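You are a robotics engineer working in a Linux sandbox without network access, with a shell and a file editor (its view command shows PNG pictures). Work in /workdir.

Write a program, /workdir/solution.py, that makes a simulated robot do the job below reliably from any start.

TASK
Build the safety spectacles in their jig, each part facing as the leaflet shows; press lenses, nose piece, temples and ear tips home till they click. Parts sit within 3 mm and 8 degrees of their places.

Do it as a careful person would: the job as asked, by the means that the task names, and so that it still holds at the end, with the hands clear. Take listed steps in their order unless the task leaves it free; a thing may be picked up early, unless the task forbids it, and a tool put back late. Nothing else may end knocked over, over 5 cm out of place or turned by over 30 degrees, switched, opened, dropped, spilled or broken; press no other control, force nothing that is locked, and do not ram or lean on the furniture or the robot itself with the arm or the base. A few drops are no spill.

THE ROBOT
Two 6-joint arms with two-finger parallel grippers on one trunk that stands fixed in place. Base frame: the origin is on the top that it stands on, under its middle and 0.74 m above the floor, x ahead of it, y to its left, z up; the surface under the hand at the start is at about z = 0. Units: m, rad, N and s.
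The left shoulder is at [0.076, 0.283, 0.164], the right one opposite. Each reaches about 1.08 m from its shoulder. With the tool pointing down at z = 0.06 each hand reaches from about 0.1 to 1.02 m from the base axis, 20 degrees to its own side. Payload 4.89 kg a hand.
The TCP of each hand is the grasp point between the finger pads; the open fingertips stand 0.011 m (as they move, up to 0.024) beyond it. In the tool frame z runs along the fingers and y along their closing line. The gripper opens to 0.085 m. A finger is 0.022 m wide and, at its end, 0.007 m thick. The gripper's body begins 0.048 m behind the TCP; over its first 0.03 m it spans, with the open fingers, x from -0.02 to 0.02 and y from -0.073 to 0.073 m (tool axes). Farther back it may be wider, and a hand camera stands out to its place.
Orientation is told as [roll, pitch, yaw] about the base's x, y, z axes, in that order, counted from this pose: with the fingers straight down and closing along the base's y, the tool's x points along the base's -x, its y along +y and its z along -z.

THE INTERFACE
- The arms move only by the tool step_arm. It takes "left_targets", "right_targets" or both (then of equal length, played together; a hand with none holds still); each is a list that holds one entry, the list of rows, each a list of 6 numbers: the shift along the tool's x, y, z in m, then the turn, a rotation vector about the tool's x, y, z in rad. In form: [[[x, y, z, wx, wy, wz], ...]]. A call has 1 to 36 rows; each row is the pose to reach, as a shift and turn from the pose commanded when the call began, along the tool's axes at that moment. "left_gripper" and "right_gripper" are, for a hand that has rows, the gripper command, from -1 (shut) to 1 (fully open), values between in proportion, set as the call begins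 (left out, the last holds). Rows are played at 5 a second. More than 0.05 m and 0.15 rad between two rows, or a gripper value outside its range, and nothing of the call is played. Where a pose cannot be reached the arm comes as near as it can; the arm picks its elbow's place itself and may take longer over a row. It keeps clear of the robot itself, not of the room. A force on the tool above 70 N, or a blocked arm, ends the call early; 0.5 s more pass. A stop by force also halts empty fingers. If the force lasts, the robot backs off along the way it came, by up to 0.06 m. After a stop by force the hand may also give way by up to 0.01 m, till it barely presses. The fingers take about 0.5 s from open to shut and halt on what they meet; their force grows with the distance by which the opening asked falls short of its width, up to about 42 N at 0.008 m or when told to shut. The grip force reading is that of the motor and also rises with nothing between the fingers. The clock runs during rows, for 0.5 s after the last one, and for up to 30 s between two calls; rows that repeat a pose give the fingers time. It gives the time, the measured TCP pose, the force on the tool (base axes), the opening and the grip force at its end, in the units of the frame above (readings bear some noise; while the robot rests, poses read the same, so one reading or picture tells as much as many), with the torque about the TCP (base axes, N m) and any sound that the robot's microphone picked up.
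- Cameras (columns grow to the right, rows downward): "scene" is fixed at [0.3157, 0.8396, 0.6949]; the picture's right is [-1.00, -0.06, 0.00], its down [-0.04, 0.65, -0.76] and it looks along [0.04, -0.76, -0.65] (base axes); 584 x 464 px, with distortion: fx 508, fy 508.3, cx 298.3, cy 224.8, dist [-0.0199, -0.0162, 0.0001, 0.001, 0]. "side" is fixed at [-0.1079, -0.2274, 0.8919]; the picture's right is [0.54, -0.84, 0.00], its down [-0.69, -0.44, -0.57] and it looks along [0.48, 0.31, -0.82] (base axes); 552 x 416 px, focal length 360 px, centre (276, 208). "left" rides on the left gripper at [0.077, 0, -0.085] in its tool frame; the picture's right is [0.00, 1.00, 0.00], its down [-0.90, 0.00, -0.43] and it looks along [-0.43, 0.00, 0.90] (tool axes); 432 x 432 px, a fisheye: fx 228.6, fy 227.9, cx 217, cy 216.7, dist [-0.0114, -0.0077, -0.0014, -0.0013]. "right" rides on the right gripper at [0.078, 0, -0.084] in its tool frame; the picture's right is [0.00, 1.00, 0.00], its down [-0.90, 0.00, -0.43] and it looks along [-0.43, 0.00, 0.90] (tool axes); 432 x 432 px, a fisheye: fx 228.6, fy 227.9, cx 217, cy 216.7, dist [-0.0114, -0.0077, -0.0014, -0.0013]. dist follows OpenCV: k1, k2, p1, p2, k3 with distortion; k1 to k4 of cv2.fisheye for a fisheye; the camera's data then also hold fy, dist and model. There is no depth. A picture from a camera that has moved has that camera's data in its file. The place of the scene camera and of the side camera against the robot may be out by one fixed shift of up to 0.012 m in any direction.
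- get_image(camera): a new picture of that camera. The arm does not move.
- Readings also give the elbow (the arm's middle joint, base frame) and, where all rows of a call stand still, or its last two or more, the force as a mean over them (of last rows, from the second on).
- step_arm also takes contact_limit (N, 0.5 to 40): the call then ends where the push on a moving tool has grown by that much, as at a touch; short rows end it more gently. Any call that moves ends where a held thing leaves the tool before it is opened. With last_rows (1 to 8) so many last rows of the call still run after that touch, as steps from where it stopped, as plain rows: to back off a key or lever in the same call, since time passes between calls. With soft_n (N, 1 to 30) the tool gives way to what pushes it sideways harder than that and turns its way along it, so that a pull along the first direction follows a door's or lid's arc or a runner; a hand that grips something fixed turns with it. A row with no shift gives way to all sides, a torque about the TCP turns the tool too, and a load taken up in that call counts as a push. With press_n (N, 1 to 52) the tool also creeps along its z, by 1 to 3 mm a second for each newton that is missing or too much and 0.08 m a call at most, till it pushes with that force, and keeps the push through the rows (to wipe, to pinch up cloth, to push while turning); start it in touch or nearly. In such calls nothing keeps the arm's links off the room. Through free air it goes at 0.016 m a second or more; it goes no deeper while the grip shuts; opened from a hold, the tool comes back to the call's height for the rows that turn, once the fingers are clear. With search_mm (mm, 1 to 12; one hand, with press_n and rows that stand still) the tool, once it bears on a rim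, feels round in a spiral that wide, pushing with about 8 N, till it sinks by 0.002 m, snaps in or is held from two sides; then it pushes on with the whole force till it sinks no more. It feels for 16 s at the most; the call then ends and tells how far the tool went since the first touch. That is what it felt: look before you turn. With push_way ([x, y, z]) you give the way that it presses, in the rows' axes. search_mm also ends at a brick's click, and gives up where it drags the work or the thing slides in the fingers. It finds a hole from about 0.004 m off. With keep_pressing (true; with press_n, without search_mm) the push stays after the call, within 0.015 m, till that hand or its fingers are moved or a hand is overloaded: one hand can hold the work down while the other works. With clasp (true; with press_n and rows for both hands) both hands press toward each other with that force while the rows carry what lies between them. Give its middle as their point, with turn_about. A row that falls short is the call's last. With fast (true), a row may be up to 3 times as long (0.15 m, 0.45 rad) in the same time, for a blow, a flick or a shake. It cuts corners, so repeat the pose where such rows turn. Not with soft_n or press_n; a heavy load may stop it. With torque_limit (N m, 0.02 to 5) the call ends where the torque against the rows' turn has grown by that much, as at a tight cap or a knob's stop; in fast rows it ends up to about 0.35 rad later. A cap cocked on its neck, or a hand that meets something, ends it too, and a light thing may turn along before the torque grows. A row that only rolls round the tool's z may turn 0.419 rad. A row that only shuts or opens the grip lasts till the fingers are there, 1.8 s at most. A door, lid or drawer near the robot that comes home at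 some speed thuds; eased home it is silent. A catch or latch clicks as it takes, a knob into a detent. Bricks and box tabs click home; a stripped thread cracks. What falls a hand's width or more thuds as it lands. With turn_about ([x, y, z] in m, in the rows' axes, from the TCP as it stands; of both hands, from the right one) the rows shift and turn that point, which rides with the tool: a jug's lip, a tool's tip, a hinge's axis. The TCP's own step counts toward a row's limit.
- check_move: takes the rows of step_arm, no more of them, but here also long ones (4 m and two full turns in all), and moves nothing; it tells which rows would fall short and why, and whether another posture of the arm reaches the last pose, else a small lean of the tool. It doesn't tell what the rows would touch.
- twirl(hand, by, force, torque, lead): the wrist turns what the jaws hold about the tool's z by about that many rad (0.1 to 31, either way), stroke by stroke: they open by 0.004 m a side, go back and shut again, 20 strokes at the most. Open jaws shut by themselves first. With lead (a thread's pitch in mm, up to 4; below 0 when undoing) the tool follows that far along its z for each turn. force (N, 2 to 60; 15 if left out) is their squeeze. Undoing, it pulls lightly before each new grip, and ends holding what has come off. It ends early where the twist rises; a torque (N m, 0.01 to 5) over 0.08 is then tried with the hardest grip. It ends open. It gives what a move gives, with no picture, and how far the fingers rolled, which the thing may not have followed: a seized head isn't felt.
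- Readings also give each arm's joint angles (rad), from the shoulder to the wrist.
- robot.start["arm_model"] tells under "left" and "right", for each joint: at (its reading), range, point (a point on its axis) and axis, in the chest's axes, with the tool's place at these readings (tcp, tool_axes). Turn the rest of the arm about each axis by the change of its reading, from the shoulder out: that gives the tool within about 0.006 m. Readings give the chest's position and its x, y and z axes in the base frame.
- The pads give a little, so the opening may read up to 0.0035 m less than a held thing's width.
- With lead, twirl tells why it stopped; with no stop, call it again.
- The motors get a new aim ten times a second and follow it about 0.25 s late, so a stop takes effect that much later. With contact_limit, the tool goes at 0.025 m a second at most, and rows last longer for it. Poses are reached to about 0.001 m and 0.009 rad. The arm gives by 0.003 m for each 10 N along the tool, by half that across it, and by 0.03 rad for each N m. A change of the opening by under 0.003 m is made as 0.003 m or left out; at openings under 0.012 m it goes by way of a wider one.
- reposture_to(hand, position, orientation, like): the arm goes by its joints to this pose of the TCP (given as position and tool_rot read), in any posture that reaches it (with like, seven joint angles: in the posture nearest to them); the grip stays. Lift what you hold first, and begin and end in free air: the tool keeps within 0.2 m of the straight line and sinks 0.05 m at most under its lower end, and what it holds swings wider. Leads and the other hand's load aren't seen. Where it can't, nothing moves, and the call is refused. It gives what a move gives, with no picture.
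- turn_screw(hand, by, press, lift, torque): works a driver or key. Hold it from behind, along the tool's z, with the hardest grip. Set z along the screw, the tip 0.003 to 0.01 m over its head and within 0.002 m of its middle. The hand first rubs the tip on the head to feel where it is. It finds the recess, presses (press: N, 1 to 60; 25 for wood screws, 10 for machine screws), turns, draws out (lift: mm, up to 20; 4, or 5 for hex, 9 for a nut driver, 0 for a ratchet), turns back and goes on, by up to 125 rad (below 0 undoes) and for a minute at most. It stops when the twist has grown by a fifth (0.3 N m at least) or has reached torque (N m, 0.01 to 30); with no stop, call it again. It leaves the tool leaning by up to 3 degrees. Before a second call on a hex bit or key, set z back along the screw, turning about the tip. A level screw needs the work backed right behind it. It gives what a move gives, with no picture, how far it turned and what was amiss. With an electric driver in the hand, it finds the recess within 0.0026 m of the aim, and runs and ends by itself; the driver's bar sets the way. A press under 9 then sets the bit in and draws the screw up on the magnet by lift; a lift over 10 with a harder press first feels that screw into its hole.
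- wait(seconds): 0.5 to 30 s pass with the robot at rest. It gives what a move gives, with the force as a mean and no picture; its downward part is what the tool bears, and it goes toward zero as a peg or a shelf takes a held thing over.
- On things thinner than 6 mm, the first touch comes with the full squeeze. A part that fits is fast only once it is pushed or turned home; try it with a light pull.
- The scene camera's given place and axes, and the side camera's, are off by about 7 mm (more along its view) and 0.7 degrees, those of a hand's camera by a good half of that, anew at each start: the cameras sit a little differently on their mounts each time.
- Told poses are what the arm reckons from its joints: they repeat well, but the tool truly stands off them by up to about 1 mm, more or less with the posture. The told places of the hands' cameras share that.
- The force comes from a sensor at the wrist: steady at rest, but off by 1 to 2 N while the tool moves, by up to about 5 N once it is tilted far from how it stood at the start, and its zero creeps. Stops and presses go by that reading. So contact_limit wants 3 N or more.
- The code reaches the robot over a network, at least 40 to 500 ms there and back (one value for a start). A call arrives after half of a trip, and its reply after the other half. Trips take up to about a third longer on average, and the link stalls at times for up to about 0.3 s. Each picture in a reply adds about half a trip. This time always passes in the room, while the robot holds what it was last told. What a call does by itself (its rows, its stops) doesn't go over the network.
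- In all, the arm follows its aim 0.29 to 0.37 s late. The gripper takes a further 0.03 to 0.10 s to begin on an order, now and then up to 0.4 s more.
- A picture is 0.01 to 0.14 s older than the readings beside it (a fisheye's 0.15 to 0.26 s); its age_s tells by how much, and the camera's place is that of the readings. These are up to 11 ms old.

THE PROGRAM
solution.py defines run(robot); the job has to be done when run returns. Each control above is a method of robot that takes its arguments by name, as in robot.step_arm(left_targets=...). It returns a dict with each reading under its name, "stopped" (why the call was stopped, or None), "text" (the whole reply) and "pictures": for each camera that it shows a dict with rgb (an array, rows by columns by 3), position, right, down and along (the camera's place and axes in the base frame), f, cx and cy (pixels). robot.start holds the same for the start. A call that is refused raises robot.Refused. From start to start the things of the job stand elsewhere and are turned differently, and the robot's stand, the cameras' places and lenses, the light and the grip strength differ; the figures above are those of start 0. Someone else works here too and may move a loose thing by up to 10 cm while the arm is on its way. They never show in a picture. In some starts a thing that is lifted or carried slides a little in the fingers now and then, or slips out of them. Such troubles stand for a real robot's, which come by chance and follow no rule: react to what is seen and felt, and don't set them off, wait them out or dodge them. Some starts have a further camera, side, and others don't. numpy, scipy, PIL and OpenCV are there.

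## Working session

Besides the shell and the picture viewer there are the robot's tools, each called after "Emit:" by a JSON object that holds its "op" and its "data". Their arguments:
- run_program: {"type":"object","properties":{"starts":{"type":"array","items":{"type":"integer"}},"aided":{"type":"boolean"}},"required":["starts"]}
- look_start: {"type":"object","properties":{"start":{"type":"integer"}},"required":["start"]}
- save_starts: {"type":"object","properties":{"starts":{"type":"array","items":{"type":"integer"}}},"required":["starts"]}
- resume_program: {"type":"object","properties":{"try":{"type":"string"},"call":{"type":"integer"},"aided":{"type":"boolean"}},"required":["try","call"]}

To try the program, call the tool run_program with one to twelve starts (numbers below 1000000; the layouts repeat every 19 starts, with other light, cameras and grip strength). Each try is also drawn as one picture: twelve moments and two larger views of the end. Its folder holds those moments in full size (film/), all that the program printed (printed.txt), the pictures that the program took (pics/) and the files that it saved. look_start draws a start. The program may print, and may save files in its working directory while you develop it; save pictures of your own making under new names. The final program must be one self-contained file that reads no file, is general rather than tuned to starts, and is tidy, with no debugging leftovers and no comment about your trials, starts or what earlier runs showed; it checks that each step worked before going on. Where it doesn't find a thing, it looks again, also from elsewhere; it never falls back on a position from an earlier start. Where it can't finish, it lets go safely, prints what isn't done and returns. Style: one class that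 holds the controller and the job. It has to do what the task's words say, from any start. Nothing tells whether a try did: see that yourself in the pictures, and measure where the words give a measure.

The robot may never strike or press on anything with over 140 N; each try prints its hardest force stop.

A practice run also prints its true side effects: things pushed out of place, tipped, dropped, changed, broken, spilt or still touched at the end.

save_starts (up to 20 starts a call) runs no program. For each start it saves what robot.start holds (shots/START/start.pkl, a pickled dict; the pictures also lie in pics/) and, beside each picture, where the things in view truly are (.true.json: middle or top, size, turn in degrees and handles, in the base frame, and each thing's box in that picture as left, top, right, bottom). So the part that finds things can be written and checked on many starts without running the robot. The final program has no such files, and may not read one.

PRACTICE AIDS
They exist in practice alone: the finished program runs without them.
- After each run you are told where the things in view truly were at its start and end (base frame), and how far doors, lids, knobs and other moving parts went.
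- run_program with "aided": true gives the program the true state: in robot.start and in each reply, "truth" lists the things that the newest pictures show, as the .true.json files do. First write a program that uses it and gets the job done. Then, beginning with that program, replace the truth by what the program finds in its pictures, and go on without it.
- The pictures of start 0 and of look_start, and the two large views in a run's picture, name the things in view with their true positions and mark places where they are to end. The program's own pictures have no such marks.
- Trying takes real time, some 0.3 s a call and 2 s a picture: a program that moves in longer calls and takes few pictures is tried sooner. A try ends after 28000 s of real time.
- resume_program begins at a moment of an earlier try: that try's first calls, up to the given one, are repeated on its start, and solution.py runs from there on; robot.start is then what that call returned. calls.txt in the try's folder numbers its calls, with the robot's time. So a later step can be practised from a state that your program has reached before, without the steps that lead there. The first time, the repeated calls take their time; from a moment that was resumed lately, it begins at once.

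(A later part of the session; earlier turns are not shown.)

```bash
cd /workdir; ls; ls dev src; wc -l src/*.py
```

```text
dev
pics
runs
shots
solution.py
src
start0
v
dev:
40_v1.py
40_v2.py
base.py
base2.py
bound.pkl
build.sh
cam.py
crop.py
d_s0_left.npy
d_s0_right.npy
e1.py
e10.py
e11.py
e12.py
e2.py
e3.py
e4.py
e5.py
e6.py
e7.py
e8.py
e9.py
fm.py
h1.py
hv.py
hx.py
lib.py
m1.py
m10.py
m11.py
m2.py
m3.py
m4.py
m5.py
m6.py
m7.py
m8.py
m9.py
mk.sh
mont.py
mounts.pkl
mounts2.pkl
p1.py
p2.py
sc.py
show.py
sv.py
t1.py
t2.py
t3.py
tq.py
truth.py
wrap.py
x_head.py
zv.py

src:
00_head.py
10_geometry.py
15_shapes.py
20_arm.py
30_vision.py
40_robot.py
   15 src/00_head.py
   61 src/10_geometry.py
   99 src/15_shapes.py
  231 src/20_arm.py
  472 src/30_vision.py
  735 src/40_robot.py
 1613 total
```

```bash
cd /workdir; cat src/00_head.py src/10_geometry.py src/15_shapes.py src/20_arm.py
```

```text
"""Builds the safety spectacles in their jig."""
import functools
import itertools
import re
from types import SimpleNamespace

import cv2
import numpy as np
from numpy.linalg import norm
from scipy import ndimage
from scipy.spatial import ConvexHull
from scipy.spatial.distance import cdist
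from scipy.spatial.transform import Rotation

MM = 0.001


# ---------------------------------------------------------------- poses

def pose(place=(0.0, 0.0, 0.0), axes=None):
    """A 4 x 4 pose from a place and a rotation matrix."""
    T = np.eye(4)
    T[:3, 3] = place
    if axes is not None:
        T[:3, :3] = axes
    return T


def shift(x=0.0, y=0.0, z=0.0):
    return pose((x, y, z))


def turn(axis, degrees):
    return pose(axes=Rotation.from_euler(axis, degrees, degrees=True).as_matrix())


def twist(step):
    """The pose of a shift and a rotation vector, given as six numbers."""
    return pose(step[:3], cv2.Rodrigues(np.array(step[3:], float))[0])


def untwist(T):
    return np.concatenate([T[:3, 3], Rotation.from_matrix(T[:3, :3]).as_rotvec()])


def nudge(T, step):
    """T shifted, and turned about its own origin, along the outer axes."""
    return pose(T[:3, 3] + step[:3], twist(step)[:3, :3] @ T[:3, :3])


def between(A, B):
    """The six numbers that nudge A onto B."""
    return untwist(pose(B[:3, 3] - A[:3, 3], B[:3, :3] @ A[:3, :3].T))


def inverse(T):
    return pose(-T[:3, :3].T @ T[:3, 3], T[:3, :3].T)


def apply(T, points):
    return np.asarray(points) @ T[:3, :3].T + T[:3, 3]


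def gap(A, B):
    """Distance in m and angle in degrees between two poses."""
    step = between(A, B)
    return norm(step[:3]), np.degrees(norm(step[3:]))


def tilt(T):
    """Degrees between a pose's z axis and the vertical."""
    return np.degrees(np.arccos(np.clip(T[2, 2], -1, 1)))


def heading(T):
    return np.degrees(np.arctan2(T[1, 0], T[0, 0]))


# ---------------------------------------------------------------- the things, as convex pieces
# All share the frame's axes: x along the frame, y toward its brow, z up. Sizes are given in mm.

def block(x0, x1, y0, y1, z0, z1):
    return np.array(list(itertools.product((x0, x1), (y0, y1), (z0, z1)))) * MM


def oval(half_x, half_y, z, fullness):
    angle = (np.arange(32) + 0.5) * np.pi / 16
    x, y = (np.sign(v) * np.abs(v) ** 0.8 for v in (np.cos(angle), np.sin(angle)))
    radius = (np.abs(x) ** fullness + np.abs(y) ** fullness) ** (-1 / fullness)
    return np.column_stack([half_x * radius * x, half_y * radius * y, np.full(32, z)]) * MM


def section(half_x, y0, y1, z0, z1, bevel=0.0):
    """A cut through a rod, from its edge at (y0, z0) to that at (y1, z1)."""
    corners = ((bevel, 0), (0, 0.15), (0, 0.85), (bevel, 1)) if bevel else ((0, 0), (0, 1))
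    return MM * np.array([(side * (half_x - cut), y0 + (y1 - y0) * at, z0 + (z1 - z0) * at)
                          for side in (-1, 1) for cut, at in corners])


def rod(*sections):
    return [np.concatenate(pair) for pair in zip(sections, sections[1:])]


def frame_shape():
    pieces = [block(-8.5, 8.5, 2.8, 15.2, 0, 5.6)]
    rim = np.stack([oval(27.8, 20.55, 0, 3.47), oval(27.8, 20.55, 5.0, 3.47),
                    oval(23.0, 15.55, 1.5, 3.65), oval(23.0, 15.55, 0, 3.65)], axis=1)
    for side in (-1, 1):
        pieces += [np.concatenate([rim[k], rim[k - 1]]) + [side * 0.033, 0, 0] for k in range(32)]
        pieces += [block(side * 61.5, side * 71.5, 1, 17, 0, 7.5), block(side * 58, side * 63, 1, 14.2, 0, 5)]
    return pieces


def nose_wing(side):
    return np.concatenate([block(side * 2.4, side * 6.2, -5, -5, 0.2, 9.6),
                           block(side * 6.3, side * 9.5, -21.7, -21.7, 0.3, 10.0)])


SHIELD_WING = ((-7.6, 0), (-30.7, 0), (-28.7, 15.7), (-19.5, 30.3), (-10.1, 34.7), (-7.6, 34.0))
SHAPES = {
    "frame": frame_shape(),
    "lens": [np.concatenate([oval(24.1, 16.7, 0, 3.7), oval(24.35, 16.9, 7.4, 3.7)])],
    "nose piece": [block(-5.9, 5.9, -5, 5, 0, 9.6), block(-1.9, 1.9, -2.9, 2.9, -4.9, 0),
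                   nose_wing(-1), nose_wing(1)],
    "temple": rod(section(2.3, -5.5, 5.5, 0, 0), section(2.2, -5.4, 5.5, 30, 30),
                  section(1.85, -0.5, 5.5, 88, 88), section(1.85, -0.4, 5.5, 115, 115)),
    "side shield": [block(-4.55, 4.55, -7.7, 7.7, 0, 24),
                    MM * np.array([(x, y, z) for x in (-1.15, 1.15) for y, z in SHIELD_WING])],
    "ear tip": rod(section(4.5, -6, 6, 0, 0, 1.5), section(4.5, -6, 6, 15, 15, 1.5),
                   section(4.1, -7.2, 2.6, 22.9, 25.9, 1.5), section(4.1, -13.9, -6.5, 33.7, 38.7, 1.5),
                   section(3.3, -18.7, -12.8, 42, 43, 1.5)),
    "holder": [block(-85, 85, -70, 70, 0, 12)] + [
        piece for y in (-34, 38) for piece in (block(-66, -54, y - 9, y + 9, 12, 30),
                                               block(-2, 2, y - 5, y + 5, 12, 30))],
    "lens rest": [block(-85, 85, -70, 70, 0, 12), block(-61, -29, 16, 46, 12, 21),
                  block(29, 61, 16, 46, 12, 21)],
    "jig": [block(-99, 99, -44, 44, 0, 8), block(-81, 81, -32, 32, 8, 26), block(-79, 79, -26, 26, 26, 31)],
}
SHAPES["leaflet"] = [block(-210, 210, 0, 40, 0, 298)]
SOCKETS = [shift(-0.06, y, 0.012) for y in (-0.034, 0.038)]
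JIG_HEIGHT = 0.026
TABLE = ((-0.02, -0.58), (0.66, 0.66))
COLOURS = {"frame": "blue", "lens": "amber", "nose piece": "orange", "temple": "striped",
           "side shield": "smoke", "ear tip": "orange", "holder": "solid", "lens rest": "solid"}
# How each part can rest, the way in which it is built in coming first.
ON_A_SIDE = [np.eye(4), turn("y", 90), turn("y", -90)]
RESTS = {"lens": [np.eye(4), turn("x", 180), turn("x", 90), turn("x", -90)],
         "nose piece": [turn("x", 15), turn("x", 180), turn("x", -90),
                        turn("y", 90) @ turn("z", -8), turn("y", -90) @ turn("z", 8)],
         "temple": ON_A_SIDE, "side shield": ON_A_SIDE, "ear tip": ON_A_SIDE}
# Coarser stand-ins, for keeping clear of things.
BULK = dict(SHAPES, frame=[block(-61, 61, -20.5, 20.5, 0, 5.5), block(-71.5, -61.5, 1, 17, 0, 7.5),
                           block(61.5, 71.5, 1, 17, 0, 7.5)],
            lens=[block(-24.3, 24.3, -11, 11, 0, 7.5), block(-21.5, 21.5, -15, 15, 0, 7.5),
                  block(-16, 16, -16.9, 16.9, 0, 7.5)])
# Where the pads may grip: closing axis, spot, width, ideal depth of the spot behind the fingertips,
# and whether the part can be built in from that grip.
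HOLDS = {"lens": [("y", (0, 0, 5.5), 33.8, 3, True), ("x", (0, 0, 5.5), 48.7, 3, True)],
         "nose piece": [("x", (0, 2.5, 7), 11.8, 2.5, True), ("y", (0, -8, 5), 26.7, 3, False)],
         "temple": [("x", (0, 2.5, 85), 3.8, 15, True), ("y", (0, 2.5, 100), 5.9, 3, True)],
         "side shield": [("x", (0, 0, 14), 9.1, 5, True), ("x", (0, -20, 13), 2.3, 5, True),
                         ("y", (0, -11, 11), 37.2, 3, False)],
         "ear tip": [("x", (0, 0, 12), 9, 5, True), ("y", (0, 0, 8), 12, 3, True)]}
# The leaflet's steps in their order: the part and its seat in the frame's axes.
STEPS = [(kind, shift(side * x * MM, y * MM, z * MM)) for kind, x, y, z in (
    ("lens", 33, 0, 1.5), ("nose piece", 0, 9, 5.6), ("temple", 66.5, 9, 7.5),
    ("side shield", 66.5, 9, 7.5), ("ear tip", 66.5, 11.6, 108.6)) for side in ((-1, 1) if x else (0,))]
# The height above its seat at which a part meets the rim, and that at which it waits to be pressed.
RIM = {"lens": 0.004, "nose piece": 0.005, "temple": 0.0065, "side shield": 0.115, "ear tip": 0.014}
CATCH = {"lens": 0.001, "nose piece": 0.001, "temple": 0.0012, "side shield": 0.0, "ear tip": 0.0102}
APPROACH = {"lens": 0.03, "nose piece": 0.035, "temple": 0.06, "side shield": 0.045, "ear tip": 0.05}
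TALLEST = {"lens": 0.08, "nose piece": 0.08, "temple": 0.16, "side shield": 0.19, "ear tip": 0.2}
STANDING = ("lens", "nose piece", "side shield")
AKIN = {"amber": ("amber",), "orange": ("orange", "striped"), "striped": ("striped", "blue", "orange"),
        "smoke": ("smoke",)}


# ---------------------------------------------------------------- arm and hand

HANDS = ("left", "right")
OTHER = {"left": "right", "right": "left"}
DOWN = pose(axes=np.diag([-1.0, 1.0, -1.0]))
WIDEST = 0.085
SPARE = 0.007
CAMERA = np.array([0.0775, 0.0, -0.0845])


def hand_pose(place, yaw=0.0, lean=0.0):
    """A tool pose with the fingers down; a positive lean lowers the camera's side."""
    return pose(place) @ turn("z", yaw) @ turn("y", -lean) @ DOWN


def finger_reach(opening):
    """How far the fingertips stand beyond the TCP: they swing on an arc as they shut."""
    return np.sqrt(0.05715 ** 2 - (opening / 2 - 0.0053) ** 2) - 0.0328


def arm_build(model, chest):
    """The lengths and joint ranges of an arm, from the robot's description of it."""
    point, axis = np.array(model["point"]), np.array(model["axis"])
    side = np.sign(axis[0][2])
    across = side * axis[1]
    tool_z = np.array(model["tool_axes"])[2]
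    wrist = point[6] + tool_z * ((point[5] - point[6]) @ tool_z)
    return SimpleNamespace(
        base=point[0] + chest, side=side, ranges=np.array(model["range"])[[0, 1, 3, 4, 5, 6]],
        upper=norm(np.cross(point[3] - point[1], across)), fore=norm(np.cross(point[4] - point[3], across)),
        shoulder=(point[1] - point[0]) @ across, offset=(point[5] - point[0]) @ across,
        wrist=norm(wrist - point[5]), hand=norm(model["tcp"] - wrist))


def wrist_axes(arm, place, tool_z):
    """The wrist's place, the arm's bearing, its sideways axis and the middle wrist axis."""
    wrist = place - arm.hand * tool_z
    x, y = (wrist - arm.base)[:2]
    bearing = np.arctan2(y, x) - arm.side * np.arcsin(min(1.0, arm.offset / np.hypot(x, y)))
    across = np.array([-np.sin(bearing), np.cos(bearing), 0.0])
    middle = np.cross(tool_z, across)
    return wrist, bearing, across, middle / (norm(middle) + 1e-9)


def posture(arm, T):
    """The elbow-up posture at a tool pose: joints, their room to the limits, links as capsules."""
    tool_z = T[:3, 2]
    wrist, bearing, across, middle = wrist_axes(arm, T[:3, 3], tool_z)
    ahead, inward = np.array([across[1], -across[0], 0.0]), arm.side * across
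    knuckle = wrist - arm.wrist * middle
    out, up = (knuckle - arm.base) @ ahead, (knuckle - arm.base)[2]
    bend = np.arccos(np.clip((out ** 2 + up ** 2 - arm.upper ** 2 - arm.fore ** 2)
                             / (2 * arm.upper * arm.fore), -1, 1))
    lift = np.arctan2(out, up) - np.arctan2(arm.fore * np.sin(bend), arm.upper + arm.fore * np.cos(bend))
    joints = np.array([
        arm.side * bearing, lift, bend, lift + bend + np.arctan2(middle[2], middle @ ahead),
        np.arccos(np.clip(tool_z @ inward, -1, 1)), np.arctan2(T[:3, 1] @ middle, -T[:3, 0] @ middle)])
    room = min((joints - arm.ranges[:, 0]).min(), (arm.ranges[:, 1] - joints).min(),
               bend - 0.35, np.sin(joints[4]) - 0.3, 4 * ((wrist - arm.base) @ ahead - 0.08))
    elbow = arm.base + arm.upper * (np.sin(lift) * ahead + [0.0, 0.0, np.cos(lift)])
    forearm_end = knuckle - arm.offset * inward
    links = [(arm.base * [1, 1, 0], arm.base, 0.07),
             (arm.base, arm.base + (arm.shoulder + 0.02) * inward, 0.064),
             (arm.base + arm.shoulder * inward, elbow + arm.shoulder * inward, 0.052),
             (elbow, elbow + (arm.shoulder + 0.02) * inward, 0.064),
             (elbow, forearm_end, 0.044),
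             (forearm_end - 0.025 * inward, knuckle, 0.044),
             (knuckle - 0.025 * middle, wrist, 0.044),
             (wrist - 0.025 * tool_z, T[:3, 3] - 0.105 * tool_z, 0.044)]
    return SimpleNamespace(joints=joints, room=room, links=links)


def straight(A, B, stride=0.045):
    """Poses from A to B, a row apart, the last being B."""
    step = between(A, B)
    count = max(1, int(np.ceil(max(norm(step[:3]) / stride, norm(step[3:]) / 0.14))))
    return [nudge(A, step * k / count) for k in range(1, count + 1)]


def swing(arm, A, B):
    """Like straight, but the hand turns the way round that its last joint allows."""
    rolls = [posture(arm, T).joints[5] for T in (A, B)]
    count = max(len(straight(A, B)), int(abs(rolls[1] - rolls[0]) / 0.14))
    while True:
        way = [A]
        for share in np.arange(1, count + 1) / count:
            blend = A + share * (B - A)
            tool_z = blend[:3, 2] / norm(blend[:3, 2])
            middle = wrist_axes(arm, blend[:3, 3], tool_z)[3]
            unrolled = pose(blend[:3, 3], np.array([-middle, np.cross(middle, tool_z), tool_z]).T)
            way.append(unrolled @ turn("z", np.degrees(rolls[0] + share * (rolls[1] - rolls[0]))))
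        rows = [T for before, after in zip(way, way[1:]) for T in straight(before, after)]
        if len(rows) == count or count > 60:
            return rows
        count += 1 + count // 8


def filled(x, y, z, step, radius):
    """Balls (x, y, z, radius) that fill a box given by its three ranges in mm."""
    axes = [np.linspace(low + radius, high - radius, int(np.ceil((high - low - 2 * radius) / step)) + 1)
            for low, high in (x, y, z)]
    return np.array([(*place, radius) for place in itertools.product(*axes)]) * MM


# A finger, measured from the middle of its tip's inner edge, and what stays still on the hand.
FINGER = np.concatenate([filled((-11, 11), (0, 7), (-10, 0), 3, 0.5),
                         filled((-11, 11), (0, 7), (-38, -8), 4, 3.4),
                         filled((-8, 8), (5, 13.5), (-40, -6), 4, 4),
                         filled((-14, 14), (0, 32), (-58, -39), 7, 7)])
PALM = np.concatenate([filled((-20, 20), (-44, 44), (-105, -49), 12, 12),
                       filled((-16, 16), (-70, 70), (-78, -52), 12, 12),
                       filled((67, 102), (-19, 19), (-119, -82), 9, 9),
                       filled((36, 76), (-10, 10), (-128, -102), 10, 9)])


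@functools.lru_cache(maxsize=500)
def finger_balls(opening):
    """Balls that fill both fingers at an opening, in the tool's axes."""
    finger = FINGER + [0, opening / 2, finger_reach(opening), 0]
    knuckle = np.linspace([0, opening / 2 + 0.022, finger_reach(opening) - 0.05, 0.017],
                          [0, 0.057, -0.066, 0.017], 5)
    half = np.concatenate([finger, knuckle])
    return np.concatenate([half, half * [1, -1, 1, 1]])


def finger_blocks(opening):
    """The two fingers' ends as blocks, a little wider than they are."""
    half, tip = opening / 2 / MM + 0.3, finger_reach(opening) / MM
    return [block(-12, 12, side * half, side * (half + thick), tip - 45, tip - short)
            for side in (-1, 1) for thick, short in ((7.5, -0.7), (14, 5))]


def hand_balls(opening):
    return np.concatenate([finger_balls(opening), PALM])


def link_balls(links):
    return np.concatenate([np.linspace([*a, r], [*b, r], int(norm(b - a) / 0.025) + 2) for a, b, r in links])


def carry(T, balls):
    return np.column_stack([apply(T, balls[:, :3]), balls[:, 3]])


def solids(T, shape):
    """The boxes round a shape's pieces at the pose T, each as its pose and half sizes."""
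    return [(T @ pose((piece.min(0) + piece.max(0)) / 2), (piece.max(0) - piece.min(0)) / 2) for piece in shape]


def packed(boxes):
    """Boxes as arrays: poses, half sizes and half extents along the base's axes."""
    poses, half = (np.array(column) for column in zip(*boxes))
    return poses, half, (np.abs(poses[:, :3, :3]) @ half[..., None])[..., 0]


def clearance(balls, pack):
    """The least distance between balls and packed boxes, up to 0.04; below zero where they overlap."""
    poses, half, extent = pack
    low, high = (balls[:, :3] - balls[:, 3:]).min(0) - 0.04, (balls[:, :3] + balls[:, 3:]).max(0) + 0.04
    near = ((poses[:, :3, 3] + extent > low) & (poses[:, :3, 3] - extent < high)).all(1)
    out = np.abs((balls[:, :3] - poses[near, None, :3, 3]) @ poses[near, :3, :3]) - half[near, None]
    return (norm(np.maximum(out, 0), axis=2) + np.minimum(out.max(2), 0) - balls[:, 3]).min(initial=0.04)


def apart(some, others):
    """The least distance between two sets of balls."""
    return (cdist(some[:, :3], others[:, :3]) - some[:, 3:] - others[:, 3]).min()


POLE = solids(shift(-0.005, 0, 0.1) @ turn("y", -12), [block(-18, 18, -18, 18, 0, 700)])
POLE_PACK = packed(POLE)
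TRUNK = POLE + solids(np.eye(4), [block(-44, 44, -44, 44, 0, 75), block(-100, 70, -28, 28, 75, 104)])
TRUNK_BALLS = link_balls([(np.array(a), np.array(b), radius) for a, b, radius in (
    ((0, 0, 0), (0, 0, 0.04), 0.05), ((-0.07, 0, 0.085), (0.045, 0, 0.085), 0.033),
    ((0, 0, 0.1), (-0.13, 0, 0.7), 0.022))])
PARKED = {"left": hand_pose((0.47, 0.4, 0.42)), "right": hand_pose((0.47, -0.4, 0.42))}
# Raised and turned inward, an arm has its shoulder out of the way of what lies by its foot.
TUCKED = {"left": hand_pose((0.3, 0.1, 0.55)), "right": hand_pose((0.3, -0.1, 0.55))}


# ---------------------------------------------------------------- grips

@functools.cache
def skin(kind):
    """Points spread over and through a part."""
    pieces = []
    for piece in SHAPES[kind]:
        corners = piece[::3] if len(piece) > 16 else piece
        steps = int(np.ptp(piece, axis=0).max() / 0.002) + 2
        pieces.append(np.linspace(corners[:, None], corners[None], steps).reshape(-1, 3))
    points = np.concatenate(pieces)
    return points[np.unique(np.rint(points / 0.0015), axis=0, return_index=True)[1]]


@functools.cache
def grips(kind):
    """The ways to hold a part, each with the tool's pose in the part's axes, the width and a cost."""
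    points, found = skin(kind), []
    for rank, (axis, spot, width, ideal, builds) in enumerate(HOLDS[kind]):
        for angle, side, depth in itertools.product(range(-180, 180, 15), (0, -3, 3, -5.5, 5.5, -8, 8),
                                                    {ideal, 1.5, 3, 0.5 * ideal + 3}):
            tips = hand_pose(np.array(spot) * MM, 90 * (axis == "x"), angle) @ shift(side * MM, 0, depth * MM)
            x, y, z = apply(inverse(tips), points).T
            held = y[(np.abs(x) < 0.011) & (z < 0) & (z > -0.06)]
            if len(held) and abs(np.ptp(held) - width * MM) < 0.0016:
                tool = tips @ shift(0, (held.min() + held.max()) / 2, -finger_reach(np.ptp(held)))
                cost = 0.5 * rank + abs(depth - ideal) / ideal + (side / 8) ** 2
                found.append(SimpleNamespace(tool=tool, width=round(np.ptp(held), 4), builds=builds, cost=cost,
                                             group=(rank, angle)))
    return found


def roomy(kind, T, options, pack):
    """Those of the grips whose fingers have room round a part at T, shut and a little open."""
    steepest = 65 if kind in STANDING else 95
    return [grip for grip in options if 180 - tilt(T @ grip.tool) < steepest and all(
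        clearance(carry(T @ grip.tool, finger_balls(grip.width + spare)), pack) > 0.0006 for spare in (0, SPARE))]


def centred(kind, tool, width):
    """A tool's pose in a part's axes, once the closing pads have squared the part up between them."""
    T = inverse(tool)
    axis = T[:3, np.abs(T[1, :3]).argmax()]
    square = twist(np.concatenate([np.zeros(3), np.cross(axis * np.sign(axis[1]), (0, 1, 0))]))
    pad = shift(z=finger_reach(width) - 0.004)
    T = pad @ square @ inverse(pad) @ T
    x, y, z = apply(T, skin(kind)).T
    held = y[(np.abs(x) < 0.011) & (z < finger_reach(width))]
    return inverse(shift(y=-(held.min() + held.max()) / 2 if len(held) else 0.0) @ T)
```

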